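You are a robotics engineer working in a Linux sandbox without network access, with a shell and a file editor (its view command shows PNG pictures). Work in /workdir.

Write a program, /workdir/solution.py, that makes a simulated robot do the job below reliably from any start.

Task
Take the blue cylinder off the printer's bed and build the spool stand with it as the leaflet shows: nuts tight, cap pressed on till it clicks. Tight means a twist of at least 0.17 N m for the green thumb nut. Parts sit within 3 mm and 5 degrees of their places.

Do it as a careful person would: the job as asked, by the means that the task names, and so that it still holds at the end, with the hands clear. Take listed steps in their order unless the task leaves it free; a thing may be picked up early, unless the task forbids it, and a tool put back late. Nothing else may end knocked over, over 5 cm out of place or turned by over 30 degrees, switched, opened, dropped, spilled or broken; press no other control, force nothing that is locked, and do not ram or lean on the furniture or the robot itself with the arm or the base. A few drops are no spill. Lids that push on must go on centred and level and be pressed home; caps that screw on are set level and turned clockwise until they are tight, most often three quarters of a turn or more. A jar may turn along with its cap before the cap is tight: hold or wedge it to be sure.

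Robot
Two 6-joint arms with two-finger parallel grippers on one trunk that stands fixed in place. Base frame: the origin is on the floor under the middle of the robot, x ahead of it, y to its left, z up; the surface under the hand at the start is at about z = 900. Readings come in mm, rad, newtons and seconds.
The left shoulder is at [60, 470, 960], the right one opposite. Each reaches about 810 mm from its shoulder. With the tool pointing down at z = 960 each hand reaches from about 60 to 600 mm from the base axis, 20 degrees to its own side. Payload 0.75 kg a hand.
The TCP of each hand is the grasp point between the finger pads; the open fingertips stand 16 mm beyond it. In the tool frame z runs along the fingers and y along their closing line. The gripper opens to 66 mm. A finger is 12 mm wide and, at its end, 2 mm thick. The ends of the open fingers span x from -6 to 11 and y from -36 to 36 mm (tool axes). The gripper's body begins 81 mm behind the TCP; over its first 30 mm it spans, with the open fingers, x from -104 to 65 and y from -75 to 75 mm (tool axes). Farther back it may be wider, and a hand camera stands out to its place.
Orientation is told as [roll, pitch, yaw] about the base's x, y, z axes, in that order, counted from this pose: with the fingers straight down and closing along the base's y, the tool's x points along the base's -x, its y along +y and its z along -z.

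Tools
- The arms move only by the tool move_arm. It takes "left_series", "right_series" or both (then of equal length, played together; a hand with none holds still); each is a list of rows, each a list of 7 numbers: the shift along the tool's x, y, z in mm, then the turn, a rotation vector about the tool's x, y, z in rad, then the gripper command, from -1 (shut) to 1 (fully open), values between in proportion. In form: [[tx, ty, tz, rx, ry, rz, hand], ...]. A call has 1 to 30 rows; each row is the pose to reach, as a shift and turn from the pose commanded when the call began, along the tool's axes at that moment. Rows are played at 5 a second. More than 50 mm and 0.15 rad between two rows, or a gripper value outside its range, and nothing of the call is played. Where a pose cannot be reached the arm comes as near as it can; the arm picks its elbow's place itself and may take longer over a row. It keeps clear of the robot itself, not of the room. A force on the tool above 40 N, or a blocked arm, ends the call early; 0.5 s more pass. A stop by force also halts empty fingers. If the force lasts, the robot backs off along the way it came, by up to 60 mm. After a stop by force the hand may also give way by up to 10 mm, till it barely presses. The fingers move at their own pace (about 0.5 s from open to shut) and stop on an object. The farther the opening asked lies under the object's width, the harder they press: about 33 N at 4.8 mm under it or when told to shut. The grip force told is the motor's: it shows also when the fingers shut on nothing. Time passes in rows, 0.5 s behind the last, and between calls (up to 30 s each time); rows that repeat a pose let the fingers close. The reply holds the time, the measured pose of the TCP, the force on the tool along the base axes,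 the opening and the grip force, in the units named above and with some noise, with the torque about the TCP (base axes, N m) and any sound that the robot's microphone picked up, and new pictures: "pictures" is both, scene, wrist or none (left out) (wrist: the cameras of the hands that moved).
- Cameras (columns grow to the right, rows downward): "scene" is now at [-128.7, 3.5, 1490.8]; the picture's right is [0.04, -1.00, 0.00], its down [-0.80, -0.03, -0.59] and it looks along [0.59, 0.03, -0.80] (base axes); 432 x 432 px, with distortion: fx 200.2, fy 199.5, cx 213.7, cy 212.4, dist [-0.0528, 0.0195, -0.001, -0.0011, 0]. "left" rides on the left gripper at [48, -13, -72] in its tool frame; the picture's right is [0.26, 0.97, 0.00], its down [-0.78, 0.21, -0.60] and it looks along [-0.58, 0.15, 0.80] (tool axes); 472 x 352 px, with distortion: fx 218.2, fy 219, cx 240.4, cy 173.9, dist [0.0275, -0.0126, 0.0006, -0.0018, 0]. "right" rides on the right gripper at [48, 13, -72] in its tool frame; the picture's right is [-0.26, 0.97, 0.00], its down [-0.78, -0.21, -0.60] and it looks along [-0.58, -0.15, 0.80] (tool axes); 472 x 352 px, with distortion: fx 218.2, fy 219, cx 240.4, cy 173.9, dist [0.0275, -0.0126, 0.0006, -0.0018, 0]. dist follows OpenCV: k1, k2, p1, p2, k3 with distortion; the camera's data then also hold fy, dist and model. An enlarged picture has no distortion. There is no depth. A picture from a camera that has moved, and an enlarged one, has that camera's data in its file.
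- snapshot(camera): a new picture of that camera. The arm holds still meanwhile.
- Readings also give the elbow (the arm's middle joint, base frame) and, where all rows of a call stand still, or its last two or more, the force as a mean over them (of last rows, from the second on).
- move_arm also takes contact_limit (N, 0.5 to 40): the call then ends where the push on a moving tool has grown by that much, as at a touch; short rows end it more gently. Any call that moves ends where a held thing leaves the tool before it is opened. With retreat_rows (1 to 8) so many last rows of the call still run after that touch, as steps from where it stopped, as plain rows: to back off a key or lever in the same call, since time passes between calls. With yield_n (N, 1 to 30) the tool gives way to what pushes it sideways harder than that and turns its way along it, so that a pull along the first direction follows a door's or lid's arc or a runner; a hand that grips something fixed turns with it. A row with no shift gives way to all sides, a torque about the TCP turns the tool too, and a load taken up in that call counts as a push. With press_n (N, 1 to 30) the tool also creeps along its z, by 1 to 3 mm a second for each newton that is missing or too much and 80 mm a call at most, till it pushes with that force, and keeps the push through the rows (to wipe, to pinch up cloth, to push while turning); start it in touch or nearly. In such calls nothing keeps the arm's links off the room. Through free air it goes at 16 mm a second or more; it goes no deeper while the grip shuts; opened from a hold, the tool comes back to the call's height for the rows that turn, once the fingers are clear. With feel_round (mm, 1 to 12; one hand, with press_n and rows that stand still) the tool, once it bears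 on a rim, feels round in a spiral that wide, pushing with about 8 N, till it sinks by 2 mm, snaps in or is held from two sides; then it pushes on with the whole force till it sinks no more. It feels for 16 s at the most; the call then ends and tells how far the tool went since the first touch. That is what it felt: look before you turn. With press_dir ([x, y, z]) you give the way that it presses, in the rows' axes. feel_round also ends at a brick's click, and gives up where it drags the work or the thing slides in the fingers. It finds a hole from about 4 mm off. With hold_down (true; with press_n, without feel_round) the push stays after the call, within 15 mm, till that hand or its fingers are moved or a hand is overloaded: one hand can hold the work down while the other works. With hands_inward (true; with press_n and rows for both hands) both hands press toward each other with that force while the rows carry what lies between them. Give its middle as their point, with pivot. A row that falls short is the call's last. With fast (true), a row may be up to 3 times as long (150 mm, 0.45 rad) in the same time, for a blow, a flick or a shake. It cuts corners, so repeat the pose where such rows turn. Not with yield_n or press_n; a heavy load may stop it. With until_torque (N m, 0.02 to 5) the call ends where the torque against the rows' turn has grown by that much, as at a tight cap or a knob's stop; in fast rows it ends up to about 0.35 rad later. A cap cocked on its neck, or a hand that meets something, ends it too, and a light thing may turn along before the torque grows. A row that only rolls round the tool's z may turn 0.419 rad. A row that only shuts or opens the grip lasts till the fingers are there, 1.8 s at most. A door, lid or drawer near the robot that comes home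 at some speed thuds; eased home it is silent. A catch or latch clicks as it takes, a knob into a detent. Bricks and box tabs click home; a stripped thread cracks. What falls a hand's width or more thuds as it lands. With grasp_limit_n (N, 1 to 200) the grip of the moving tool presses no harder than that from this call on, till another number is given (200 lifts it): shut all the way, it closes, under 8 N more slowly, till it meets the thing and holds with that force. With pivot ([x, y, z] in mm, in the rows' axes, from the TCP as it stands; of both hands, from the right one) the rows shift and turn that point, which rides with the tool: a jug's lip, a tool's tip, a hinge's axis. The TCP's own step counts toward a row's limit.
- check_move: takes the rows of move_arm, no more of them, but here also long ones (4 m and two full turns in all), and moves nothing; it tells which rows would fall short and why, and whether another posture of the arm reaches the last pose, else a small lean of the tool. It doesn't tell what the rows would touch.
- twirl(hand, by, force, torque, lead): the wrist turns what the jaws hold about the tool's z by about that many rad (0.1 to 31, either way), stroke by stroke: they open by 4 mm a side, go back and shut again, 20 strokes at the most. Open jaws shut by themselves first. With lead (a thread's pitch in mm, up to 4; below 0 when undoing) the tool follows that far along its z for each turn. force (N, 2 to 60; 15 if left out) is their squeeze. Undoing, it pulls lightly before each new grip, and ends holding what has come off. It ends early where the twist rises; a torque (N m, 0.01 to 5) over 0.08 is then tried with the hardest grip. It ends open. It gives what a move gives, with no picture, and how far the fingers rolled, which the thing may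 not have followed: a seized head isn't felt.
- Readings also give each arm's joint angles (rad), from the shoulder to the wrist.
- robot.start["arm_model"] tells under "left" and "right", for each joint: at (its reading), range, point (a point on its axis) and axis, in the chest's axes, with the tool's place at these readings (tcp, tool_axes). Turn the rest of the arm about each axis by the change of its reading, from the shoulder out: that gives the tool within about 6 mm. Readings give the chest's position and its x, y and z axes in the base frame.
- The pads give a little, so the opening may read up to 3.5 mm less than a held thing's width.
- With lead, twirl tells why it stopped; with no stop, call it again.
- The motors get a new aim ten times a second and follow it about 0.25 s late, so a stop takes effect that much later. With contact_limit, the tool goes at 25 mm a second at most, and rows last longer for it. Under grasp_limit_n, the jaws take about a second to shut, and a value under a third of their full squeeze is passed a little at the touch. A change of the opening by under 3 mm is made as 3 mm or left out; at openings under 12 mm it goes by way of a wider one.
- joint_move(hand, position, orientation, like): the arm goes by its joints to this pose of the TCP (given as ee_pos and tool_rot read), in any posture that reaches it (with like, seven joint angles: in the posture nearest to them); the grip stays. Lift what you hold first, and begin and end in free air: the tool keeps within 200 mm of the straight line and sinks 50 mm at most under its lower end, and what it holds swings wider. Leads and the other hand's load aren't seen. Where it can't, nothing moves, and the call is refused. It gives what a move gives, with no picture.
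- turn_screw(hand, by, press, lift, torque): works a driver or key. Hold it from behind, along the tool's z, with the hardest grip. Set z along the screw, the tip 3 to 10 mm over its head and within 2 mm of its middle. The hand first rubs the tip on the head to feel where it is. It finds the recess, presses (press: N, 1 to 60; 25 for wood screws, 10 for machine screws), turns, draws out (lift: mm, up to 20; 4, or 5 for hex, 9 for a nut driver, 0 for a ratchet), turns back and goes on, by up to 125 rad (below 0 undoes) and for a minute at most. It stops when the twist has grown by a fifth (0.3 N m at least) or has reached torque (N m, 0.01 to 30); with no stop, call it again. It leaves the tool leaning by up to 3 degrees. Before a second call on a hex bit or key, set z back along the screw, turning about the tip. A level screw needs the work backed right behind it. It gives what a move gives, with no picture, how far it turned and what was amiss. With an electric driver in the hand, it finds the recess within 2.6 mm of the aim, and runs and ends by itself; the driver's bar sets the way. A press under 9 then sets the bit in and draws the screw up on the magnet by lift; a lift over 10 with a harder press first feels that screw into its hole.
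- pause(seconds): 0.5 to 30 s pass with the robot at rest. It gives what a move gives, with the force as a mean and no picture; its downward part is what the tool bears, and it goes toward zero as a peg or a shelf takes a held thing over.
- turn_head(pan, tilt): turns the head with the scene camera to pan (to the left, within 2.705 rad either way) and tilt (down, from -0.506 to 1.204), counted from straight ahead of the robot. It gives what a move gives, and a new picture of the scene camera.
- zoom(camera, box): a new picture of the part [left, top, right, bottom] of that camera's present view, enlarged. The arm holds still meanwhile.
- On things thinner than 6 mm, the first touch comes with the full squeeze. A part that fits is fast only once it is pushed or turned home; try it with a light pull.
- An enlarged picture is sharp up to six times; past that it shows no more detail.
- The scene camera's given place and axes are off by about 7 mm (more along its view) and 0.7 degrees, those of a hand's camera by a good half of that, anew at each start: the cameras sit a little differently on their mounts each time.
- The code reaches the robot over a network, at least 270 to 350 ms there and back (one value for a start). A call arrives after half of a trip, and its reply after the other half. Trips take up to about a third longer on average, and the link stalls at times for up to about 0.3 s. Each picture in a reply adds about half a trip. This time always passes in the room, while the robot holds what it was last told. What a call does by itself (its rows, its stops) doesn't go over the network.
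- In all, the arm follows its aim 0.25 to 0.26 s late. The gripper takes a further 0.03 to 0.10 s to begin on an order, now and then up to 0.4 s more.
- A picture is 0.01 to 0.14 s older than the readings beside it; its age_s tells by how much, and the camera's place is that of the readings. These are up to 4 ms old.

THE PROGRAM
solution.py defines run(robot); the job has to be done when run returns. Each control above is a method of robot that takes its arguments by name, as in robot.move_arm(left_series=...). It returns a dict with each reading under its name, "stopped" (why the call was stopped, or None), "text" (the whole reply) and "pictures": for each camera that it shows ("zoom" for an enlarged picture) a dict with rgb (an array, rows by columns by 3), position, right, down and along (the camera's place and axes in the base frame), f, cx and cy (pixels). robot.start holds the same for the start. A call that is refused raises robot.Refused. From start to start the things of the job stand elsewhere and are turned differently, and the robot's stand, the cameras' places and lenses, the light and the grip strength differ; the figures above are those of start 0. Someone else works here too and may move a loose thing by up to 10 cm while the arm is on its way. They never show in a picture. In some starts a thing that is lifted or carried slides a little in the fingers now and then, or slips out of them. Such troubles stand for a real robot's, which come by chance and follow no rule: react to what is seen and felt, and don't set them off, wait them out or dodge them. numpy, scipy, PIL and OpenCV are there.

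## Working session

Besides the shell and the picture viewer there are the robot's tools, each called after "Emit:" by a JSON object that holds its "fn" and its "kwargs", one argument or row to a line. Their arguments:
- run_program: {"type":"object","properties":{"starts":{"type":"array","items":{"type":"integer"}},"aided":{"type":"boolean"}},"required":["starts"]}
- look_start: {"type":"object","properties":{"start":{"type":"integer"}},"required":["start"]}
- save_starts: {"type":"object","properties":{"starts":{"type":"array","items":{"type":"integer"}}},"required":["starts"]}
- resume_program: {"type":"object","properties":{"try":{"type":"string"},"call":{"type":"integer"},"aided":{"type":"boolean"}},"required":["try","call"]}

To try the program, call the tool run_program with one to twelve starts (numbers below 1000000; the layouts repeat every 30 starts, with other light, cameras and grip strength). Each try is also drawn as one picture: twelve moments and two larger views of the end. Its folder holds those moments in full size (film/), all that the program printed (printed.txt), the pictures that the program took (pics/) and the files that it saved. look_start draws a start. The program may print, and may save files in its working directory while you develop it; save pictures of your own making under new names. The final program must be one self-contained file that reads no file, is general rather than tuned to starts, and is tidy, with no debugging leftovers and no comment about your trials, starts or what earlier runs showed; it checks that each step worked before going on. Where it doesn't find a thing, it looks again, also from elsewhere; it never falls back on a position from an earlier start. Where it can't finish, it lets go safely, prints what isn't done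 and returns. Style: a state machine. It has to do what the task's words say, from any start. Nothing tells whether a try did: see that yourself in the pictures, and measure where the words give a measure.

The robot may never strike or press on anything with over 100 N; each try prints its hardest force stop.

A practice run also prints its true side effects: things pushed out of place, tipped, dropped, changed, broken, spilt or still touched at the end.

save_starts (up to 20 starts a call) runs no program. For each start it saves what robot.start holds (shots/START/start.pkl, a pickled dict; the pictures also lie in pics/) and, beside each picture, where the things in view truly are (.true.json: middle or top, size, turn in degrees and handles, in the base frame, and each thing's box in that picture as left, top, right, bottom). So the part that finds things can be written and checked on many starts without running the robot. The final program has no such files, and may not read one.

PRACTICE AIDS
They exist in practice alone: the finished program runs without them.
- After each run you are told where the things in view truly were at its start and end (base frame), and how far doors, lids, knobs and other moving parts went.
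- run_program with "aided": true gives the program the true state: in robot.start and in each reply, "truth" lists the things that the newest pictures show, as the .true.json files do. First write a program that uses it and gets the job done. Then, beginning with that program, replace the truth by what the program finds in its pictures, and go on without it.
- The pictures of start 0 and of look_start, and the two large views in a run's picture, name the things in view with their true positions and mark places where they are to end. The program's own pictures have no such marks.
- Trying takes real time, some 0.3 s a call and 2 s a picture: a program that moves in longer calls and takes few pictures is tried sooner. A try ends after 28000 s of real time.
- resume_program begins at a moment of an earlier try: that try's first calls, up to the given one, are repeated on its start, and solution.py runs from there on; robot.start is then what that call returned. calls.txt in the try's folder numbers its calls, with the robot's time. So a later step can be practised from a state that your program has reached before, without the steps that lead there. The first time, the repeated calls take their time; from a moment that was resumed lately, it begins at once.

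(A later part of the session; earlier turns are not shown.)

Emit:
{"fn": "run_program", "kwargs": {
  "starts": [17,31,33,35,37,38,39,40,42,43,44,50],
  "aided": true
}}

```text
start 17: the program ran to its end; ended at 823 s after 369 calls; force stops 0; side effects: none; picture: runs/024_start17/film.png
truly, at the start (base frame, mm): spool stand base middle [510.0, 60.0, 931.0], turned -85.0 degrees; blue cylinder middle [800.0, -272.0, 1061.0], turned -96.0 degrees; cone clamp middle [550.0, -217.0, 925.0], turned -18.0 degrees; platter bearing middle [361.0, 28.0, 906.0], turned -118.0 degrees; spool platter middle [502.0, 248.0, 926.0], turned -80.0 degrees; green thumb nut middle [342.0, -133.0, 907.0], turned -52.0 degrees; green thumb nut middle [382.0, 180.0, 907.0], turned -115.0 degrees; end cap middle [395.0, 294.0, 910.0], turned 105.0 degrees; open glue pot middle [620.0, 35.0, 909.0], turned -90.0 degrees; sanding block middle [655.0, 290.0, 915.0], turned -32.0 degrees; sponge middle [685.0, 145.0, 916.0]; foam glue dabber middle [665.0, -25.0, 925.0]; spool stand leaflet middle [440.0, 556.0, 1033.0], turned -83.0 degrees
truly, at the end (base frame, mm): spool stand base middle [507.0, 60.0, 931.0], turned -83.0 degrees; blue cylinder middle [508.0, 60.0, 982.0], turned -60.0 degrees; cone clamp middle [508.0, 60.0, 939.0], turned 97.0 degrees; platter bearing middle [507.0, 60.0, 970.0], turned -104.0 degrees; spool platter middle [507.0, 60.0, 1002.0], turned -130.0 degrees; green thumb nut middle [515.0, -1.0, 954.0], turned -29.0 degrees; green thumb nut middle [500.0, 122.0, 953.0], turned -146.0 degrees; end cap middle [508.0, 60.0, 1046.0], turned -12.0 degrees; support scrap middle [596.0, -629.0, 905.0], turned 30.0 degrees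; memory stick middle [650.0, -658.0, 930.0], turned -90.0 degrees; memory stick middle [650.0, -692.0, 930.0], turned -90.0 degrees; stick rack middle [650.0, -675.0, 907.0], turned -90.0 degrees
truly, parts that move: laptop lid turns from 0 (shut) to 135 (open) degrees: 123 at the start, 123 to 123 on the way, 123 at the end; cable chain slides from 0 (shut) to 52 (open) mm: 0 at the start, 0 to 0 on the way, 0 at the end; print bed slides from 0 (shut) to 150 (open) mm: 150 at the start, 150 to 150 on the way, 150 at the end; printer gantry slides from 0 (shut) to 162 (open) mm: 0 at the start, 0 to 0 on the way, 0 at the end; printer print button slides from 0 (shut) to 2 (open) mm: -0 at the start, -0 to -0 on the way, -0 at the end; print head slides from 0 (shut) to 100 (open) mm: 0 at the start, 0 to 0 on the way, 0 at the end; printer heat button slides from 0 (shut) to 2 (open) mm: -0 at the start, -0 to -0 on the way, -0 at the end; printer power switch turns from -12 (shut) to 12 (open) degrees: 12 at the start, 12 to 12 on the way, 12 at the end
The spool stand is built.
calls 369 cpu 40 real 1585

start 31: the program ran to its end; ended at 829 s after 373 calls; force stops 0; side effects: none; picture: runs/024_start31/film.png
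truly, at the start (base frame, mm): spool stand base middle [424.0, 57.0, 931.0], turned -88.0 degrees; blue cylinder middle [776.0, -209.0, 1062.0], turned -56.0 degrees; cone clamp middle [523.0, -229.0, 925.0], turned -157.0 degrees; platter bearing middle [321.0, -110.0, 906.0], turned 100.0 degrees; spool platter middle [452.0, 264.0, 926.0], turned -1.0 degrees; green thumb nut middle [283.0, 76.0, 907.0], turned 77.0 degrees; green thumb nut middle [302.0, 199.0, 907.0], turned -67.0 degrees; end cap middle [347.0, 258.0, 910.0], turned 78.0 degrees; open glue pot middle [570.0, 35.0, 909.0], turned -90.0 degrees; foam glue dabber middle [615.0, -25.0, 925.0]; sanding block middle [605.0, 290.0, 915.0], turned -32.0 degrees; sponge middle [635.0, 145.0, 916.0]; spool stand leaflet middle [412.0, 564.0, 1033.0], turned -92.0 degrees
truly, at the end (base frame, mm): spool stand base middle [424.0, 57.0, 931.0], turned -88.0 degrees; blue cylinder middle [424.0, 56.0, 982.0], turned -21.0 degrees; cone clamp middle [424.0, 57.0, 939.0], turned -88.0 degrees; platter bearing middle [424.0, 56.0, 970.0], turned 109.0 degrees; spool platter middle [424.0, 56.0, 1002.0], turned -65.0 degrees; green thumb nut middle [422.0, 119.0, 953.0], turned 60.0 degrees; green thumb nut middle [426.0, -5.0, 953.0], turned -116.0 degrees; end cap middle [424.0, 56.0, 1046.0], turned 50.0 degrees; support scrap middle [546.0, -629.0, 905.0], turned 30.0 degrees; memory stick middle [600.0, -658.0, 930.0], turned -90.0 degrees; memory stick middle [600.0, -692.0, 930.0], turned -90.0 degrees; stick rack middle [600.0, -675.0, 907.0], turned -90.0 degrees; printer purge button middle [669.0, -585.0, 1052.0], slid to -0.0 (shut 0.0, open 2.0); printer stop button middle [669.0, -585.0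, 1024.0], slid to -0.0 (shut 0.0, open 2.0); printer heat button middle [669.0, -553.0, 1052.0], slid to -0.0 (shut 0.0, open 2.0); printer bed out button middle [669.0, -553.0, 1024.0], slid to -0.0 (shut 0.0, open 2.0)
truly, parts that move: printer purge button slides from 0 (shut) to 2 (open) mm: -0 at the start, -0 to -0 on the way, -0 at the end; printer stop button slides from 0 (shut) to 2 (open) mm: -0 at the start, -0 to -0 on the way, -0 at the end; printer heat button slides from 0 (shut) to 2 (open) mm: -0 at the start, -0 to -0 on the way, -0 at the end; printer bed out button slides from 0 (shut) to 2 (open) mm: -0 at the start, -0 to -0 on the way, -0 at the end; laptop lid turns from 0 (shut) to 135 (open) degrees: 123 at the start, 123 to 123 on the way, 123 at the end; cable chain slides from 0 (shut) to 52 (open) mm: 0 at the start, 0 to 0 on the way, 0 at the end; print bed slides from 0 (shut) to 150 (open) mm: 150 at the start, 150 to 150 on the way, 150 at the end; printer gantry slides from 0 (shut) to 162 (open) mm: 0 at the start, 0 to 0 on the way, 0 at the end
The spool stand is built.
calls 373 cpu 42 real 1597

start 33: the program ran to its end; ended at 899 s after 410 calls; force stops 1, the hardest at 40 N; side effects: none; picture: runs/024_start33/film.png
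truly, at the start (base frame, mm): spool stand base middle [416.0, -120.0, 931.0], turned 92.0 degrees; blue cylinder middle [779.0, -367.0, 1061.0], turned 32.0 degrees; cone clamp middle [536.0, -391.0, 925.0], turned -133.0 degrees; platter bearing middle [349.0, -271.0, 906.0], turned 103.0 degrees; spool platter middle [404.0, 118.0, 926.0], turned -88.0 degrees; green thumb nut middle [515.0, -226.0, 907.0], turned -45.0 degrees; green thumb nut middle [308.0, -103.0, 907.0], turned 66.0 degrees; end cap middle [501.0, 161.0, 910.0], turned 4.0 degrees; foam glue dabber middle [615.0, -175.0, 925.0]; open glue pot middle [570.0, -115.0, 909.0], turned -90.0 degrees; cable chain middle [705.0, -363.0, 1229.0], slid to 0.0 (shut 0.0, open 52.0); sanding block middle [605.0, 140.0, 915.0], turned -32.0 degrees; sponge middle [635.0, -5.0, 916.0]; spool stand leaflet middle [400.0, 420.0, 1033.0], turned -90.0 degrees; print bed middle [747.0, -422.0, 984.0], slid to 150.0 (shut 0.0, open 150.0); printer gantry middle [773.0, -436.0, 1219.0], slid to 0.0 (shut 0.0, open 162.0)
truly, at the end (base frame, mm): spool stand base middle [415.0, -119.0, 931.0], turned 93.0 degrees; blue cylinder middle [415.0, -119.0, 982.0], turned 69.0 degrees; cone clamp middle [415.0, -119.0, 939.0], turned -87.0 degrees; spool platter middle [415.0, -118.0, 1002.0], turned -103.0 degrees; green thumb nut middle [418.0, -181.0, 953.0], turned -54.0 degrees; green thumb nut middle [412.0, -57.0, 953.0], turned 43.0 degrees; end cap middle [415.0, -119.0, 1046.0], turned -105.0 degrees; support scrap middle [546.0, -779.0, 905.0], turned 30.0 degrees; memory stick middle [600.0, -808.0, 930.0], turned -90.0 degrees; printer print button middle [669.0, -671.0, 1052.0], slid to -0.0 (shut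 0.0, open 2.0); printer heat button middle [669.0, -703.0, 1052.0], slid to -0.0 (shut 0.0, open 2.0); printer home button middle [669.0, -671.0, 1024.0], slid to -0.0 (shut 0.0, open 2.0); printer purge button middle [669.0, -735.0, 1052.0], slid to -0.0 (shut 0.0, open 2.0); printer bed out button middle [669.0, -703.0, 1024.0], slid to -0.0 (shut 0.0, open 2.0); printer stop button middle [669.0, -735.0, 1024.0], slid to -0.0 (shut 0.0, open 2.0); memory stick middle [600.0, -842.0, 930.0], turned -90.0 degrees
truly, parts that move: cable chain slides from 0 (shut) to 52 (open) mm: 0 at the start, 0 to 0 on the way, 0 at the end; print bed slides from 0 (shut) to 150 (open) mm: 150 at the start, 150 to 150 on the way, 150 at the end; printer gantry slides from 0 (shut) to 162 (open) mm: 0 at the start, 0 to 0 on the way, 0 at the end; printer print button slides from 0 (shut) to 2 (open) mm: -0 at the start, -0 to -0 on the way, -0 at the end; printer heat button slides from 0 (shut) to 2 (open) mm: -0 at the start, -0 to -0 on the way, -0 at the end; printer home button slides from 0 (shut) to 2 (open) mm: -0 at the start, -0 to -0 on the way, -0 at the end; printer bed out button slides from 0 (shut) to 2 (open) mm: -0 at the start, -0 to -0 on the way, -0 at the end; printer stop button slides from 0 (shut) to 2 (open) mm: -0 at the start, -0 to -0 on the way, -0 at the end
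[184] first nut tight: the left arm: stopped in row 6 (left hand): the force on the tool passed its limit at 40 N (the readings are from after the stop); the commanded pose is now the measured one
The spool stand is built.
calls 410 cpu 42 real 1659

start 35: the program ran to its end; ended at 871 s after 398 calls; force stops 0; side effects: none; picture: runs/024_start35/film.png
truly, at the start (base frame, mm): spool stand base middle [412.0, -16.0, 931.0], turned -93.0 degrees; blue cylinder middle [766.0, -282.0, 1061.0], turned -26.0 degrees; cone clamp middle [488.0, -240.0, 925.0], turned -65.0 degrees; platter bearing middle [332.0, -165.0, 906.0], turned 129.0 degrees; spool platter middle [455.0, 169.0, 926.0], turned -144.0 degrees; green thumb nut middle [507.0, 65.0, 907.0], turned -111.0 degrees; green thumb nut middle [293.0, -241.0, 907.0], turned -90.0 degrees; end cap middle [310.0, 13.0, 910.0], turned 100.0 degrees; spool stand leaflet middle [375.0, 522.0, 1033.0], turned -91.0 degrees; foam glue dabber middle [615.0, -75.0, 925.0]; cable chain middle [705.0, -263.0, 1229.0], slid to 0.0 (shut 0.0, open 52.0); open glue pot middle [570.0, -15.0, 909.0], turned -90.0 degrees; printed base plate middle [630.0, 400.0, 909.0], turned -86.0 degrees; print bed middle [747.0, -322.0, 984.0], slid to 150.0 (shut 0.0, open 150.0)
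truly, at the end (base frame, mm): spool stand base middle [412.0, -15.0, 931.0], turned -92.0 degrees; blue cylinder middle [412.0, -15.0, 982.0], turned 4.0 degrees; cone clamp middle [413.0, -15.0, 939.0], turned -92.0 degrees; spool platter middle [412.0, -15.0, 1002.0], turned -160.0 degrees; green thumb nut middle [415.0, 47.0, 953.0], turned 171.0 degrees; green thumb nut middle [410.0, -77.0, 953.0], turned -122.0 degrees; end cap middle [412.0, -15.0, 1046.0], turned 107.0 degrees; memory stick middle [600.0, -708.0, 930.0], turned -90.0 degrees; memory stick middle [600.0, -742.0, 930.0], turned -90.0 degrees; stick rack middle [600.0, -725.0, 907.0], turned -90.0 degrees; printer purge button middle [669.0, -635.0, 1052.0], slid to -0.0 (shut 0.0, open 2.0); printer heat button middle [669.0, -603.0, 1052.0], slid to -0.0 (shut 0.0, open 2.0); printer stop button middle [669.0, -635.0, 1024.0], slid to -0.0 (shut 0.0, open 2.0); printer bed out button middle [669.0, -603.0, 1024.0], slid to -0.0 (shut 0.0, open 2.0); printer print button middle [669.0, -571.0, 1052.0], slid to -0.0 (shut 0.0, open 2.0); printer home button middle [669.0, -571.0, 1024.0], slid to -0.0 (shut 0.0, open 2.0)
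truly, parts that move: cable chain slides from 0 (shut) to 52 (open) mm: 0 at the start, 0 to 0 on the way, 0 at the end; print bed slides from 0 (shut) to 150 (open) mm: 150 at the start, 150 to 150 on the way, 150 at the end; printer purge button slides from 0 (shut) to 2 (open) mm: -0 at the start, -0 to -0 on the way, -0 at the end; printer heat button slides from 0 (shut) to 2 (open) mm: -0 at the start, -0 to -0 on the way, -0 at the end; printer stop button slides from 0 (shut) to 2 (open) mm: -0 at the start, -0 to -0 on the way, -0 at the end; printer bed out button slides from 0 (shut) to 2 (open) mm: -0 at the start, -0 to -0 on the way, -0 at the end; printer print button slides from 0 (shut) to 2 (open) mm: -0 at the start, -0 to -0 on the way, -0 at the end; laptop lid turns from 0 (shut) to 135 (open) degrees: 123 at the start, 123 to 123 on the way, 123 at the end
The spool stand is built.
calls 398 cpu 44 real 1685

start 37: the program ran to its end; ended at 847 s after 368 calls; force stops 0; side effects: none; picture: runs/024_start37/film.png
truly, at the start (base frame, mm): spool stand base middle [465.0, 20.0, 931.0], turned -90.0 degrees; blue cylinder middle [827.0, -318.0, 1061.0], turned -79.0 degrees; cone clamp middle [474.0, -146.0, 925.0], turned 10.0 degrees; platter bearing middle [498.0, -365.0, 906.0], turned 162.0 degrees; spool platter middle [479.0, 186.0, 926.0], turned 80.0 degrees; green thumb nut middle [457.0, -258.0, 907.0], turned -89.0 degrees; green thumb nut middle [360.0, -107.0, 907.0], turned 170.0 degrees; end cap middle [365.0, 243.0, 910.0], turned 141.0 degrees; open glue pot middle [620.0, -15.0, 909.0], turned -90.0 degrees; foam glue dabber middle [665.0, -75.0, 925.0]; spool stand leaflet middle [429.0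, 500.0, 1033.0], turned -92.0 degrees
truly, at the end (base frame, mm): spool stand base middle [465.0, 19.0, 931.0], turned -90.0 degrees; blue cylinder middle [464.0, 19.0, 982.0], turned -47.0 degrees; cone clamp middle [465.0, 19.0, 939.0], turned 90.0 degrees; spool platter middle [464.0, 19.0, 1002.0], turned 37.0 degrees; green thumb nut middle [465.0, -43.0, 953.0], turned -99.0 degrees; green thumb nut middle [464.0, 81.0, 953.0], turned 154.0 degrees; end cap middle [464.0, 19.0, 1048.0], turned 29.0 degrees; memory stick middle [650.0, -708.0, 930.0], turned -90.0 degrees; memory stick middle [650.0, -742.0, 930.0], turned -90.0 degrees; stick rack middle [650.0, -725.0, 907.0], turned -90.0 degrees
truly, parts that move: laptop lid turns from 0 (shut) to 135 (open) degrees: 123 at the start, 123 to 123 on the way, 123 at the end; cable chain slides from 0 (shut) to 52 (open) mm: 0 at the start, 0 to 0 on the way, 0 at the end; print bed slides from 0 (shut) to 150 (open) mm: 150 at the start, 150 to 150 on the way, 150 at the end; printer gantry slides from 0 (shut) to 162 (open) mm: 0 at the start, 0 to 0 on the way, 0 at the end; print head slides from 0 (shut) to 100 (open) mm: 0 at the start, 0 to 0 on the way, 0 at the end; printer print button slides from 0 (shut) to 2 (open) mm: -0 at the start, -0 to -0 on the way, -0 at the end; printer home button slides from 0 (shut) to 2 (open) mm: -0 at the start, -0 to -0 on the way, -0 at the end; printer unload button slides from 0 (shut) to 2 (open) mm: -0 at the start, -0 to -0 on the way, -0 at the end
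The spool stand is built.
calls 368 cpu 40 real 1610

start 38: the program ran to its end; ended at 829 s after 380 calls; force stops 0; side effects: none; picture: runs/024_start38/film.png
truly, at the start (base frame, mm): spool stand base middle [445.0, 70.0, 931.0], turned -88.0 degrees; blue cylinder middle [696.0, -283.0, 1061.0], turned -37.0 degrees; cone clamp middle [461.0, -206.0, 925.0], turned -142.0 degrees; platter bearing middle [312.0, -114.0, 906.0], turned 179.0 degrees; spool platter middle [440.0, 232.0, 926.0], turned -88.0 degrees; green thumb nut middle [343.0, 90.0, 907.0], turned 43.0 degrees; green thumb nut middle [537.0, -54.0, 907.0], turned -154.0 degrees; end cap middle [321.0, 277.0, 910.0], turned 117.0 degrees; open glue pot middle [570.0, 35.0, 909.0], turned -90.0 degrees; sanding block middle [605.0, 290.0, 915.0], turned -32.0 degrees; sponge middle [635.0, 145.0, 916.0]; spool stand leaflet middle [382.0, 546.0, 1033.0], turned -86.0 degrees; foam glue dabber middle [615.0, -25.0, 925.0]
truly, at the end (base frame, mm): spool stand base middle [448.0, 68.0, 931.0], turned -85.0 degrees; blue cylinder middle [449.0, 68.0, 982.0], turned 2.0 degrees; cone clamp middle [449.0, 68.0, 939.0], turned -85.0 degrees; spool platter middle [449.0, 69.0, 1002.0], turned -127.0 degrees; green thumb nut middle [443.0, 130.0, 953.0], turned 16.0 degrees; green thumb nut middle [454.0, 6.0, 953.0], turned 171.0 degrees; end cap middle [449.0, 68.0, 1046.0], turned 30.0 degrees; memory stick middle [600.0, -658.0, 930.0], turned -90.0 degrees; memory stick middle [600.0, -692.0, 930.0], turned -90.0 degrees; stick rack middle [600.0, -675.0, 907.0], turned -90.0 degrees
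truly, parts that move: printer purge button slides from 0 (shut) to 2 (open) mm: -0 at the start, -0 to -0 on the way, -0 at the end; printer stop button slides from 0 (shut) to 2 (open) mm: -0 at the start, -0 to -0 on the way, -0 at the end; printer heat button slides from 0 (shut) to 2 (open) mm: -0 at the start, -0 to -0 on the way, -0 at the end; printer bed out button slides from 0 (shut) to 2 (open) mm: -0 at the start, -0 to -0 on the way, -0 at the end; printer power switch turns from -12 (shut) to 12 (open) degrees: 12 at the start, 12 to 12 on the way, 12 at the end; printer print button slides from 0 (shut) to 2 (open) mm: -0 at the start, -0 to -0 on the way, -0 at the end; printer load button slides from 0 (shut) to 2 (open) mm: -0 at the start, -0 to -0 on the way, -0 at the end; laptop lid turns from 0 (shut) to 135 (open) degrees: 123 at the start, 123 to 123 on the way, 123 at the end
The spool stand is built.
calls 380 cpu 40 real 1584

start 39: the program ran to its end; ended at 792 s after 363 calls; force stops 0; side effects: none; picture: runs/024_start39/film.png
truly, at the start (base frame, mm): spool stand base middle [396.0, 13.0, 931.0], turned -85.0 degrees; blue cylinder middle [696.0, -358.0, 1061.0], turned 158.0 degrees; cone clamp middle [475.0, -214.0, 925.0], turned -85.0 degrees; platter bearing middle [331.0, -183.0, 906.0], turned 9.0 degrees; spool platter middle [401.0, 186.0, 926.0], turned 92.0 degrees; green thumb nut middle [394.0, -118.0, 907.0], turned -169.0 degrees; green thumb nut middle [286.0, -81.0, 907.0], turned 173.0 degrees; end cap middle [298.0, 184.0, 910.0], turned 101.0 degrees; open glue pot middle [570.0, -15.0, 909.0], turned -90.0 degrees; sponge middle [635.0, 95.0, 916.0]; foam glue dabber middle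 [615.0, -75.0, 925.0]; sanding block middle [605.0, 240.0, 915.0], turned -32.0 degrees
truly, at the end (base frame, mm): spool stand base middle [397.0, 12.0, 931.0], turned -83.0 degrees; blue cylinder middle [397.0, 12.0, 982.0], turned -154.0 degrees; cone clamp middle [398.0, 12.0, 939.0], turned -83.0 degrees; platter bearing middle [397.0, 12.0, 970.0], turned 23.0 degrees; spool platter middle [397.0, 12.0, 1002.0], turned 75.0 degrees; green thumb nut middle [404.0, -49.0, 953.0], turned 158.0 degrees; green thumb nut middle [390.0, 74.0, 953.0], turned 160.0 degrees; end cap middle [397.0, 12.0, 1046.0], turned 99.0 degrees; memory stick middle [600.0, -708.0, 930.0], turned -90.0 degrees; memory stick middle [600.0, -742.0, 930.0], turned -90.0 degrees; stick rack middle [600.0, -725.0, 907.0], turned -90.0 degrees; printer purge button middle [669.0, -635.0, 1052.0], slid to -0.0 (shut 0.0, open 2.0); printer heat button middle [669.0, -603.0, 1052.0], slid to -0.0 (shut 0.0, open 2.0); printer stop button middle [669.0, -635.0, 1024.0], slid to -0.0 (shut 0.0, open 2.0); printer bed out button middle [669.0, -603.0, 1024.0], slid to -0.0 (shut 0.0, open 2.0); printer print button middle [669.0, -571.0, 1052.0], slid to -0.0 (shut 0.0, open 2.0)
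truly, parts that move: printer purge button slides from 0 (shut) to 2 (open) mm: -0 at the start, -0 to -0 on the way, -0 at the end; printer heat button slides from 0 (shut) to 2 (open) mm: -0 at the start, -0 to -0 on the way, -0 at the end; printer stop button slides from 0 (shut) to 2 (open) mm: -0 at the start, -0 to -0 on the way, -0 at the end; printer bed out button slides from 0 (shut) to 2 (open) mm: -0 at the start, -0 to -0 on the way, -0 at the end; printer power switch turns from -12 (shut) to 12 (open) degrees: 12 at the start, 12 to 12 on the way, 12 at the end; printer home button slides from 0 (shut) to 2 (open) mm: -0 at the start, -0 to -0 on the way, -0 at the end; printer unload button slides from 0 (shut) to 2 (open) mm: -0 at the start, -0 to -0 on the way, -0 at the end; laptop lid turns from 0 (shut) to 135 (open) degrees: 123 at the start, 123 to 123 on the way, 123 at the end
The spool stand is built.
calls 363 cpu 44 real 1484

start 40: the program ran to its end; ended at 871 s after 375 calls; force stops 0; side effects: none; picture: runs/024_start40/film.png
truly, at the start (base frame, mm): spool stand base middle [440.0, 25.0, 931.0], turned -95.0 degrees; blue cylinder middle [772.0, -298.0, 1061.0], turned 114.0 degrees; cone clamp middle [473.0, -298.0, 925.0], turned 159.0 degrees; platter bearing middle [309.0, -189.0, 906.0], turned -107.0 degrees; spool platter middle [453.0, 217.0, 926.0], turned 169.0 degrees; green thumb nut middle [304.0, 186.0, 907.0], turned 53.0 degrees; green thumb nut middle [518.0, -106.0, 907.0], turned 62.0 degrees; end cap middle [297.0, 106.0, 910.0], turned 158.0 degrees; open glue pot middle [570.0, -15.0, 909.0], turned -90.0 degrees; foam glue dabber middle [615.0, -75.0, 925.0]; sanding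 block middle [605.0, 240.0, 915.0], turned -32.0 degrees; sponge middle [635.0, 95.0, 916.0]; spool stand leaflet middle [373.0, 511.0, 1033.0], turned -92.0 degrees
truly, at the end (base frame, mm): spool stand base middle [440.0, 25.0, 931.0], turned -95.0 degrees; blue cylinder middle [440.0, 25.0, 982.0], turned 153.0 degrees; cone clamp middle [440.0, 25.0, 939.0], turned -95.0 degrees; spool platter middle [440.0, 26.0, 1002.0], turned 110.0 degrees; green thumb nut middle [445.0, 87.0, 953.0], turned 22.0 degrees; green thumb nut middle [435.0, -37.0, 953.0], turned 35.0 degrees; end cap middle [440.0, 25.0, 1046.0], turned 164.0 degrees; support scrap middle [546.0, -679.0, 905.0], turned 30.0 degrees; memory stick middle [600.0, -708.0, 930.0], turned -90.0 degrees; memory stick middle [600.0, -742.0, 930.0], turned -90.0 degrees; stick rack middle [600.0, -725.0, 907.0], turned -90.0 degrees; printer purge button middle [669.0, -635.0, 1052.0], slid to -0.0 (shut 0.0, open 2.0)
truly, parts that move: printer purge button slides from 0 (shut) to 2 (open) mm: -0 at the start, -0 to -0 on the way, -0 at the end; printer heat button slides from 0 (shut) to 2 (open) mm: -0 at the start, -0 to -0 on the way, -0 at the end; printer stop button slides from 0 (shut) to 2 (open) mm: -0 at the start, -0 to -0 on the way, -0 at the end; printer bed out button slides from 0 (shut) to 2 (open) mm: -0 at the start, -0 to -0 on the way, -0 at the end; printer print button slides from 0 (shut) to 2 (open) mm: -0 at the start, -0 to -0 on the way, -0 at the end; printer load button slides from 0 (shut) to 2 (open) mm: -0 at the start, -0 to -0 on the way, -0 at the end; printer home button slides from 0 (shut) to 2 (open) mm: -0 at the start, -0 to -0 on the way, -0 at the end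; laptop lid turns from 0 (shut) to 135 (open) degrees: 123 at the start, 123 to 123 on the way, 123 at the end
The spool stand is built.
calls 375 cpu 42 real 1683

start 42: the program ran to its end; ended at 950 s after 441 calls; force stops 0; side effects: none; picture: runs/024_start42/film.png
truly, at the start (base frame, mm): spool stand base middle [422.0, -20.0, 931.0], turned 1.0 degrees; blue cylinder middle [693.0, -290.0, 1061.0], turned 89.0 degrees; cone clamp middle [469.0, -285.0, 925.0], turned 10.0 degrees; platter bearing middle [362.0, -160.0, 906.0], turned -162.0 degrees; spool platter middle [444.0, 206.0, 926.0], turned 4.0 degrees; green thumb nut middle [414.0, 98.0, 907.0], turned 39.0 degrees; green thumb nut middle [349.0, -269.0, 907.0], turned -159.0 degrees; end cap middle [326.0, 88.0, 910.0], turned 55.0 degrees; spool stand leaflet middle [424.0, 494.0, 1033.0], turned -88.0 degrees; printed base plate middle [630.0, 400.0, 909.0], turned -86.0 degrees; sanding block middle [605.0, 240.0, 915.0], turned -32.0 degrees; open glue pot middle [570.0, -15.0, 909.0], turned -90.0 degrees; foam glue dabber middle [615.0, -75.0, 925.0]; printed test pin middle [760.0, 335.0, 930.0], turned -90.0 degrees; cable chain middle [705.0, -263.0, 1229.0], slid to 0.0 (shut 0.0, open 52.0); bore gauge middle [780.0, 410.0, 917.0], turned -90.0 degrees
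truly, at the end (base frame, mm): spool stand base middle [426.0, 15.0, 931.0], turned -1.0 degrees; blue cylinder middle [426.0, 15.0, 982.0], turned 93.0 degrees; cone clamp middle [425.0, 15.0, 939.0], turned 0.0 degrees; platter bearing middle [362.0, -160.0, 906.0], turned -162.0 degrees; spool platter middle [444.0, 206.0, 926.0], turned 4.0 degrees; green thumb nut middle [364.0, 15.0, 953.0], turned 177.0 degrees; end cap middle [326.0, 89.0, 910.0], turned 56.0 degrees; support scrap middle [546.0, -679.0, 905.0], turned 30.0 degrees; memory stick middle [600.0, -708.0, 930.0], turned -90.0 degrees; memory stick middle [600.0, -742.0, 930.0], turned -90.0 degrees; stick rack middle [600.0, -725.0, 907.0], turned -90.0 degrees
truly, parts that move: cable chain slides from 0 (shut) to 52 (open) mm: 0 at the start, 0 to 0 on the way, 0 at the end; printer purge button slides from 0 (shut) to 2 (open) mm: -0 at the start, -0 to -0 on the way, -0 at the end; printer heat button slides from 0 (shut) to 2 (open) mm: -0 at the start, -0 to -0 on the way, -0 at the end; printer stop button slides from 0 (shut) to 2 (open) mm: -0 at the start, -0 to -0 on the way, -0 at the end; printer bed out button slides from 0 (shut) to 2 (open) mm: -0 at the start, -0 to -0 on the way, -0 at the end; printer load button slides from 0 (shut) to 2 (open) mm: -0 at the start, -0 to -0 on the way, -0 at the end; printer unload button slides from 0 (shut) to 2 (open) mm: -0 at the start, -0 to -0 on the way, -0 at the end; printer power switch turns from -12 (shut) to 12 (open) degrees: 12 at the start, 12 to 12 on the way, 12 at the end
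[173] first nut tight: the right arm: stopped in row 4 (right hand): the held thing left the tool; the commanded pose is now the measured one
[369] second nut tight: the fingers have lost the nut
[378] second nut tight: the part is not on the stand
The nut is nowhere to be seen.
Not done: second nut tight, bearing on the shaft, platter on the shaft, cap pressed on
calls 441 cpu 70 real 1886

start 43: the program ran to its end; ended at 808 s after 369 calls; force stops 0; side effects: none; picture: runs/024_start43/film.png
truly, at the start (base frame, mm): spool stand base middle [407.0, 44.0, 931.0], turned -90.0 degrees; blue cylinder middle [736.0, -276.0, 1061.0], turned -90.0 degrees; cone clamp middle [431.0, -235.0, 925.0], turned 161.0 degrees; platter bearing middle [290.0, -15.0, 906.0], turned -167.0 degrees; spool platter middle [417.0, 244.0, 926.0], turned -66.0 degrees; green thumb nut middle [506.0, 102.0, 907.0], turned 131.0 degrees; green thumb nut middle [405.0, -94.0, 907.0], turned -156.0 degrees; end cap middle [304.0, 158.0, 910.0], turned -56.0 degrees; open glue pot middle [570.0, 35.0, 909.0], turned -90.0 degrees; foam glue dabber middle [615.0, -25.0, 925.0]; cable chain middle [705.0, -213.0, 1229.0], slid to 0.0 (shut 0.0, open 52.0); sponge middle [635.0, 145.0, 916.0]; sanding block middle [605.0, 290.0, 915.0], turned -32.0 degrees
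truly, at the end (base frame, mm): spool stand base middle [408.0, 45.0, 931.0], turned -89.0 degrees; blue cylinder middle [408.0, 45.0, 982.0], turned -57.0 degrees; cone clamp middle [408.0, 45.0, 939.0], turned -89.0 degrees; platter bearing middle [408.0, 45.0, 970.0], turned -154.0 degrees; spool platter middle [408.0, 45.0, 1002.0], turned -110.0 degrees; green thumb nut middle [406.0, 107.0, 953.0], turned 89.0 degrees; green thumb nut middle [409.0, -17.0, 953.0], turned 178.0 degrees; end cap middle [408.0, 45.0, 1046.0], turned -56.0 degrees; support scrap middle [546.0, -629.0, 905.0], turned 30.0 degrees; memory stick middle [600.0, -658.0, 930.0], turned -90.0 degrees; memory stick middle [600.0, -692.0, 930.0], turned -90.0 degrees; stick rack middle [600.0, -675.0, 907.0], turned -90.0 degrees; printer stop button middle [669.0, -585.0, 1024.0], slid to -0.0 (shut 0.0, open 2.0); printer heat button middle [669.0, -553.0, 1052.0], slid to -0.0 (shut 0.0, open 2.0); printer print button middle [669.0, -521.0, 1052.0], slid to -0.0 (shut 0.0, open 2.0); printer home button middle [669.0, -521.0, 1024.0], slid to -0.0 (shut 0.0, open 2.0)
truly, parts that move: cable chain slides from 0 (shut) to 52 (open) mm: 0 at the start, 0 to 0 on the way, 0 at the end; printer unload button slides from 0 (shut) to 2 (open) mm: -0 at the start, -0 to -0 on the way, -0 at the end; printer power switch turns from -12 (shut) to 12 (open) degrees: 12 at the start, 12 to 12 on the way, 12 at the end; printer stop button slides from 0 (shut) to 2 (open) mm: -0 at the start, -0 to -0 on the way, -0 at the end; printer purge button slides from 0 (shut) to 2 (open) mm: -0 at the start, -0 to -0 on the way, -0 at the end; printer heat button slides from 0 (shut) to 2 (open) mm: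 -0 at the start, -0 to -0 on the way, -0 at the end; printer bed out button slides from 0 (shut) to 2 (open) mm: -0 at the start, -0 to -0 on the way, -0 at the end; printer print button slides from 0 (shut) to 2 (open) mm: -0 at the start, -0 to -0 on the way, -0 at the end
The spool stand is built.
calls 369 cpu 42 real 1517

start 44: the program ran to its end; ended at 865 s after 366 calls; force stops 0; side effects: none; picture: runs/024_start44/film.png
truly, at the start (base frame, mm): spool stand base middle [399.0, -38.0, 931.0], turned 102.0 degrees; blue cylinder middle [751.0, -327.0, 1061.0], turned 5.0 degrees; cone clamp middle [461.0, -333.0, 925.0], turned 12.0 degrees; platter bearing middle [401.0, -211.0, 906.0], turned -138.0 degrees; spool platter middle [423.0, 151.0, 926.0], turned 169.0 degrees; green thumb nut middle [293.0, -47.0, 907.0], turned 157.0 degrees; green thumb nut middle [477.0, -192.0, 907.0], turned 60.0 degrees; end cap middle [296.0, 152.0, 910.0], turned 87.0 degrees; spool stand leaflet middle [392.0, 473.0, 1033.0], turned -89.0 degrees; printed base plate middle [630.0, 350.0, 909.0], turned -86.0 degrees; foam glue dabber middle [615.0, -125.0, 925.0]; cable chain middle [705.0, -313.0, 1229.0], slid to 0.0 (shut 0.0, open 52.0); open glue pot middle [570.0, -65.0, 909.0], turned -90.0 degrees; sanding block middle [605.0, 190.0, 915.0], turned -32.0 degrees; print bed middle [747.0, -372.0, 984.0], slid to 150.0 (shut 0.0, open 150.0); bore gauge middle [780.0, 360.0, 917.0], turned -90.0 degrees
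truly, at the end (base frame, mm): spool stand base middle [398.0, -39.0, 931.0], turned 103.0 degrees; blue cylinder middle [398.0, -39.0, 982.0], turned 46.0 degrees; cone clamp middle [398.0, -39.0, 939.0], turned 103.0 degrees; spool platter middle [399.0, -40.0, 1002.0], turned 119.0 degrees; green thumb nut middle [385.0, 21.0, 953.0], turned 141.0 degrees; green thumb nut middle [412.0, -100.0, 953.0], turned 43.0 degrees; end cap middle [398.0, -39.0, 1046.0], turned 69.0 degrees; support scrap middle [546.0, -729.0, 905.0], turned 30.0 degrees; memory stick middle [600.0, -758.0, 930.0], turned -90.0 degrees; memory stick middle [600.0, -792.0, 930.0], turned -90.0 degrees; printer heat button middle [669.0, -653.0, 1052.0], slid to -0.0 (shut 0.0, open 2.0); printer purge button middle [669.0, -685.0, 1052.0], slid to -0.0 (shut 0.0, open 2.0); printer print button middle [669.0, -621.0, 1052.0], slid to -0.0 (shut 0.0, open 2.0); stick rack middle [600.0, -775.0, 907.0], turned -90.0 degrees; printer bed out button middle [669.0, -653.0, 1024.0], slid to -0.0 (shut 0.0, open 2.0); printer stop button middle [669.0, -685.0, 1024.0], slid to -0.0 (shut 0.0, open 2.0)
truly, parts that move: cable chain slides from 0 (shut) to 52 (open) mm: 0 at the start, 0 to 0 on the way, 0 at the end; print bed slides from 0 (shut) to 150 (open) mm: 150 at the start, 150 to 150 on the way, 150 at the end; printer gantry slides from 0 (shut) to 162 (open) mm: 0 at the start, 0 to 0 on the way, 0 at the end; printer purge button slides from 0 (shut) to 2 (open) mm: -0 at the start, -0 to -0 on the way, -0 at the end; printer bed out button slides from 0 (shut) to 2 (open) mm: -0 at the start, -0 to -0 on the way, -0 at the end; printer stop button slides from 0 (shut) to 2 (open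) mm: -0 at the start, -0 to -0 on the way, -0 at the end; printer home button slides from 0 (shut) to 2 (open) mm: -0 at the start, -0 to -0 on the way, -0 at the end; printer heat button slides from 0 (shut) to 2 (open) mm: -0 at the start, -0 to -0 on the way, -0 at the end
The spool stand is built.
calls 366 cpu 40 real 1538

start 50: the program ran to its end; ended at 960 s after 417 calls; force stops 0; side effects: none; picture: runs/024_start50/film.png
truly, at the start (base frame, mm): spool stand base middle [397.0, 143.0, 931.0], turned -80.0 degrees; blue cylinder middle [757.0, -162.0, 1061.0], turned -104.0 degrees; cone clamp middle [519.0, -105.0, 925.0], turned -83.0 degrees; platter bearing middle [356.0, -24.0, 906.0], turned -90.0 degrees; spool platter middle [398.0, 351.0, 926.0], turned -95.0 degrees; green thumb nut middle [269.0, 51.0, 907.0], turned 108.0 degrees; green thumb nut middle [327.0, -94.0, 907.0], turned -109.0 degrees; end cap middle [298.0, 326.0, 910.0], turned -64.0 degrees; open glue pot middle [570.0, 135.0, 909.0], turned -90.0 degrees; foam glue dabber middle [615.0, 75.0, 925.0]; sponge middle [635.0, 245.0, 916.0]; sanding block middle [605.0, 390.0, 915.0], turned -32.0 degrees; cable chain middle [705.0, -113.0, 1229.0], slid to 0.0 (shut 0.0, open 52.0)
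truly, at the end (base frame, mm): spool stand base middle [386.0, 134.0, 931.0], turned -89.0 degrees; blue cylinder middle [386.0, 134.0, 982.0], turned -83.0 degrees; cone clamp middle [386.0, 135.0, 939.0], turned -89.0 degrees; platter bearing middle [386.0, 135.0, 970.0], turned -81.0 degrees; spool platter middle [386.0, 135.0, 1002.0], turned -109.0 degrees; green thumb nut middle [385.0, 196.0, 953.0], turned 81.0 degrees; green thumb nut middle [386.0, 72.0, 953.0], turned 139.0 degrees; end cap middle [386.0, 134.0, 1046.0], turned -79.0 degrees; support scrap middle [546.0, -529.0, 905.0], turned 30.0 degrees; memory stick middle [600.0, -592.0, 930.0], turned -90.0 degrees; memory stick middle [600.0, -558.0, 930.0], turned -90.0 degrees; stick rack middle [600.0, -575.0, 907.0], turned -90.0 degrees; printer purge button middle [669.0, -485.0, 1052.0], slid to -0.0 (shut 0.0, open 2.0); printer stop button middle [669.0, -485.0, 1024.0], slid to -0.0 (shut 0.0, open 2.0)
truly, parts that move: cable chain slides from 0 (shut) to 52 (open) mm: 0 at the start, 0 to 0 on the way, 0 at the end; printer purge button slides from 0 (shut) to 2 (open) mm: -0 at the start, -0 to -0 on the way, -0 at the end; printer stop button slides from 0 (shut) to 2 (open) mm: -0 at the start, -0 to -0 on the way, -0 at the end; laptop lid turns from 0 (shut) to 135 (open) degrees: 123 at the start, 123 to 123 on the way, 123 at the end; print bed slides from 0 (shut) to 150 (open) mm: 150 at the start, 150 to 150 on the way, 150 at the end; printer gantry slides from 0 (shut) to 162 (open) mm: 0 at the start, 0 to 0 on the way, 0 at the end; printer print button slides from 0 (shut) to 2 (open) mm: -0 at the start, -0 to -0 on the way, -0 at the end; printer home button slides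 from 0 (shut) to 2 (open) mm: -0 at the start, -0 to -0 on the way, -0 at the end
[66] clamp on the studs: the part and the stand are far out of line
[358] platter on the shaft: the part is no longer where it was
The spool stand is built.
calls 417 cpu 50 real 1845
```

```bash
cd /workdir
python3 dev/nutyaw.py $(cd runs; ls -d 024_*) | cut -c1-230; grep -E "STATE (steady|spin|tighten)|  gap|twist" runs/024_start17/trace.txt | cut -c1-120 | tail -42
```

```text
024_start17 grip 34.0
   -1 offset -21.0 4.0 first steps [112, 110, 117, 113, 1] tot 2196.0 1917(-0.00) 1971(0.09) 2024(0.05) 2077(0.10) 2130(0.13) 2180(0.31) 2196(0.36) 2196(0.32) 2197(0.42)
   1 offset -27.0 20.0 first steps [102, 1, 94, 92, 91] tot 2133.0 1860(0.02) 1901(0.14) 1954(0.14) 2012(0.10) 2074(0.27) 2133(0.09)
024_start31 grip 33.9
   -1 offset -15.0 -4.0 first steps [135, 139, 1, 134, 141] tot 2192.0 1785(0.04) 1837(0.14) 1890(0.10) 1943(0.11) 1997(0.05) 2050(0.07) 2103(0.07) 2156(0.13) 2191(0.24) 2192(0.10) 2192(0.22) 2192(0.13)
   1 offset -22.0 -6.0 first steps [112, 113, 1, 112, 109] tot 2194.0 1909(0.01) 1961(-0.00) 2013(0.04) 2067(-0.03) 2121(0.03) 2172(0.09) 2192(0.11) 2193(0.17) 2193(0.15) 2193(0.07) 2194(0.17)
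024_start33 grip 21.6
   1 offset -48.0 -1.0 first steps [108, 99, -1, 105, 1] tot 2195.0 1852(0.00) 1906(0.03) 1953(-0.02) 2008(0.05) 2063(0.02) 2108(0.06) 2159(0.05) 2187(0.14) 2194(-0.08) 2194(0.25) 2194(0.02) 2195(0.25)
   -1 offset -36.0 -14.0 first steps [126, 126, 128, 131, 126] tot 2188.0 2044(0.08) 2096(0.09) 2148(0.10) 2182(0.37) 2186(0.14) 2186(0.21) 2187(0.17) 2188(0.20)
024_start35 grip 34.0
   -1 offset -40.0 -12.0 first steps [128, 129, 132, 129, 129] tot 2216.0 1690(0.02) 1743(0.01) 1795(0.06) 1849(0.06) 1905(0.06) 1958(0.02) 2010(0.11) 2066(0.06) 2119(0.03) 2171(0.16) 2196(0.17) 2198(0.15) 2201(0.34) 2201(0.17) 22
   1 offset -21.0 6.0 first steps [130, 126, 129, 130, 1] tot 2197.0 1807(0.09) 1860(0.08) 1915(0.09) 1968(0.03) 2020(0.10) 2073(0.04) 2126(0.06) 2178(0.30) 2196(0.23) 2197(0.19) 2197(0.24)
024_start37 grip 31.6
   1 offset -29.0 9.0 first steps [124, 123, 122, 120, 121] tot 2189.0 1810(0.10) 1866(0.07) 1920(0.17) 1973(0.11) 2024(0.14) 2078(0.13) 2131(0.15) 2170(0.19) 2188(0.41) 2189(0.26) 2189(0.32)
   -1 offset -27.0 -7.0 first steps [106, -1, 115, 113, 111] tot 2191.0 1904(0.01) 1957(0.08) 2011(0.05) 2063(0.09) 2115(0.09) 2168(0.21) 2189(0.21) 2190(0.17) 2190(0.26) 2191(0.17)
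024_start38 grip 30.6
   -1 offset -30.0 -11.0 first steps [133, 1, 127, 128, 133] tot 2193.0 2076(0.06) 2129(0.07) 2182(0.39) 2191(0.40) 2192(0.25) 2193(0.50) 2193(0.18)
   1 offset -6.0 25.0 first steps [111, 1, 120, 117, 1] tot 2208.0 1942(0.07) 1982(0.17) 2035(0.12) 2098(0.11) 2154(0.17) 2193(0.20) 2205(0.33) 2205(0.11) 2206(0.33) 2207(0.22) 2208(0.36) 2208(0.23) 2208(0.38)
024_start39 grip 24.7
   -1 offset -49.0 -7.0 first steps [154, 156, 1, 157, 1] tot 2193.0 2000(0.05) 2056(0.05) 2109(0.11) 2163(0.12) 2192(0.36) 2192(0.19) 2193(0.32)
   1 offset -25.0 1.0 first steps [111, 1, 110, 1, 112] tot 2190.0 1801(0.04) 1854(0.07) 1905(0.07) 1960(0.04) 2012(0.10) 2067(0.03) 2119(0.02) 2174(0.18) 2189(0.34) 2190(0.20) 2190(0.33)
024_start40 grip 33.7
   1 offset -29.0 -6.0 first steps [117, 118, 119, 120, 1] tot 2192.0 1915(0.07) 1970(0.07) 2024(0.06) 2078(0.06) 2131(0.11) 2181(0.29) 2190(0.27) 2191(0.14) 2191(0.28) 2191(0.08) 2192(0.32) 2192(0.13) 2192(0.33)
   -1 offset -20.0 4.0 first steps [121, 122, 121, 123, 1] tot 2196.0 1817(0.05) 1873(0.08) 1926(0.07) 1980(0.08) 2034(0.07) 2087(0.08) 2140(0.10) 2181(0.13) 2195(0.35) 2196(0.37) 2196(0.27)
024_start42 grip 33.7
   -1 offset -16.0 -13.0 first steps [130, 133, 126, 128, 1] tot 2203.0 1817(0.08) 1871(0.10) 1926(0.07) 1981(0.12) 2036(0.09) 2090(0.14) 2144(0.07) 2186(0.26) 2203(0.16) 2204(0.11) 2203(0.41) 2203(0.38) 2204(0.41)
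   1 offset -24.0 -12.0 first steps [50, 51, 54, 1, 52] tot 2232.0 1988(0.08) 2026(0.07) 2066(0.19) 2104(0.18) 2148(0.32) 2190(0.29) 2195(0.53) 2219(0.47) 2221(0.58) 2232(0.54) 2232(0.48)
024_start43 grip 33.5
   1 offset -62.0 -10.0 first steps [121, 124, 1, 126, 1] tot 2193.0 1936(0.01) 1991(0.01) 2045(0.04) 2098(0.01) 2150(0.13) 2192(0.25) 2192(0.35) 2192(0.24) 2193(0.39)
   -1 offset -21.0 9.0 first steps [128, 126, 1, 129, 1] tot 2193.0 1810(0.08) 1861(0.04) 1913(0.08) 1968(0.09) 2025(0.01) 2075(0.06) 2125(0.09) 2178(0.33) 2191(0.12) 2191(0.10) 2193(0.19) 2194(0.12)
024_start44 grip 22.9
   1 offset -30.0 -7.0 first steps [134, 141, 138, 136, 141] tot 2191.0 2071(0.10) 2123(0.02) 2174(0.18) 2189(0.08) 2189(0.22) 2190(0.12) 2190(0.24)
   -1 offset -19.0 5.0 first steps [123, 121, 1, 120, 121] tot 2190.0 1927(0.11) 1983(0.09) 2036(0.12) 2089(0.14) 2140(0.14) 2188(0.30) 2188(0.28) 2189(0.30) 2190(0.30)
024_start50 grip 33.0
   -1 offset -24.0 11.0 first steps [147, 144, 145, 147, 149] tot 2196.0 2069(-0.01) 2121(0.01) 2171(0.16) 2195(0.27) 2195(0.38) 2196(0.30) 2196(0.33)
   1 offset -28.0 10.0 first steps [102, 93, 91, 90, 91] tot 2265.0 1815(-0.01) 1869(0.20) 1922(0.06) 1977(0.13) 2032(0.02) 2081(0.11) 2132(0.03) 2170(0.22) 2190(0.31) 2208(0.46) 2237(0.21) 2249(0.29) 2252(0.34) 2259(0.19) 2260(0.
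 133  279.7   gap 4.18 6.5 [(931.0, -84.0), (958.0, -66.0)]
 146  325.2   gap 2.17 1.6 [(931.0, -84.0), (956.0, -26.0)]
 157  363.4   gap 0.73 -5.8 [(931.0, -84.0), (954.0, 132.0)]
 157  363.4 STATE tighten first nut tight  real764
 158  366.4   twist -0.00
 160  368.5   gap 0.85 -5.1 [(931.0, -84.0), (954.0, 132.0)]
 161  371.7   twist 0.09
 163  374.1   gap 0.50 0.6 [(931.0, -83.0), (954.0, 79.0)]
 164  377.5   twist 0.05
 166  379.7   gap 0.34 -7.0 [(931.0, -83.0), (954.0, 26.0)]
 167  382.9   twist 0.10
 169  385.4   gap 0.21 0.3 [(931.0, -83.0), (954.0, -27.0)]
 170  388.6   twist 0.13
 172  390.8   gap 0.16 7.5 [(931.0, -83.0), (954.0, -80.0)]
 173  394.5   twist 0.31
 175  396.9   gap 0.09 1.9 [(931.0, -83.0), (953.0, -131.0)]
 176  400.1   twist 0.36
 178  402.4   gap 0.06 1.7 [(931.0, -83.0), (953.0, -146.0)]
 179  405.8   twist 0.32
 181  408.2   gap 0.07 1.6 [(931.0, -83.0), (953.0, -146.0)]
 182  411.5   twist 0.42
 184  413.7   gap 0.11 0.7 [(931.0, -83.0), (953.0, -147.0)]
 212  468.4 STATE steady second nut tight  real930
 217  483.5   gap 5.76 5.7 [(931.0, -84.0), (959.0, -57.0)]
 219  488.0 STATE spin second nut tight right nut b cost8.7 lean0.88 h17 hd12 sw1.65 real951
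 220  488.0   gap 5.66 2.5 [(931.0, -84.0), (959.0, -57.0)]
 235  536.5   gap 3.95 -1.0 [(931.0, -83.0), (958.0, 14.0)]
 250  585.0   gap 2.25 4.5 [(931.0, -83.0), (956.0, 80.0)]
 263  626.9   gap 0.78 4.5 [(931.0, -83.0), (954.0, -116.0)]
 263  626.9 STATE tighten second nut tight  real1211
 264  630.1   twist 0.02
 266  632.1   gap 0.68 4.7 [(931.0, -83.0), (954.0, -116.0)]
 267  635.4   twist 0.14
 269  639.1   gap 0.54 -6.4 [(931.0, -83.0), (954.0, -158.0)]
 270  642.3   twist 0.14
 272  644.6   gap 0.45 0.2 [(931.0, -83.0), (954.0, 150.0)]
 273  647.8   twist 0.10
 275  651.6   gap 0.33 2.5 [(931.0, -83.0), (954.0, 92.0)]
 276  654.9   twist 0.27
 278  657.1   gap 0.14 1.4 [(931.0, -83.0), (954.0, 30.0)]
 279  660.3   twist 0.09
 281  663.8   gap -0.01 1.7 [(931.0, -83.0), (954.0, -29.0)]
```

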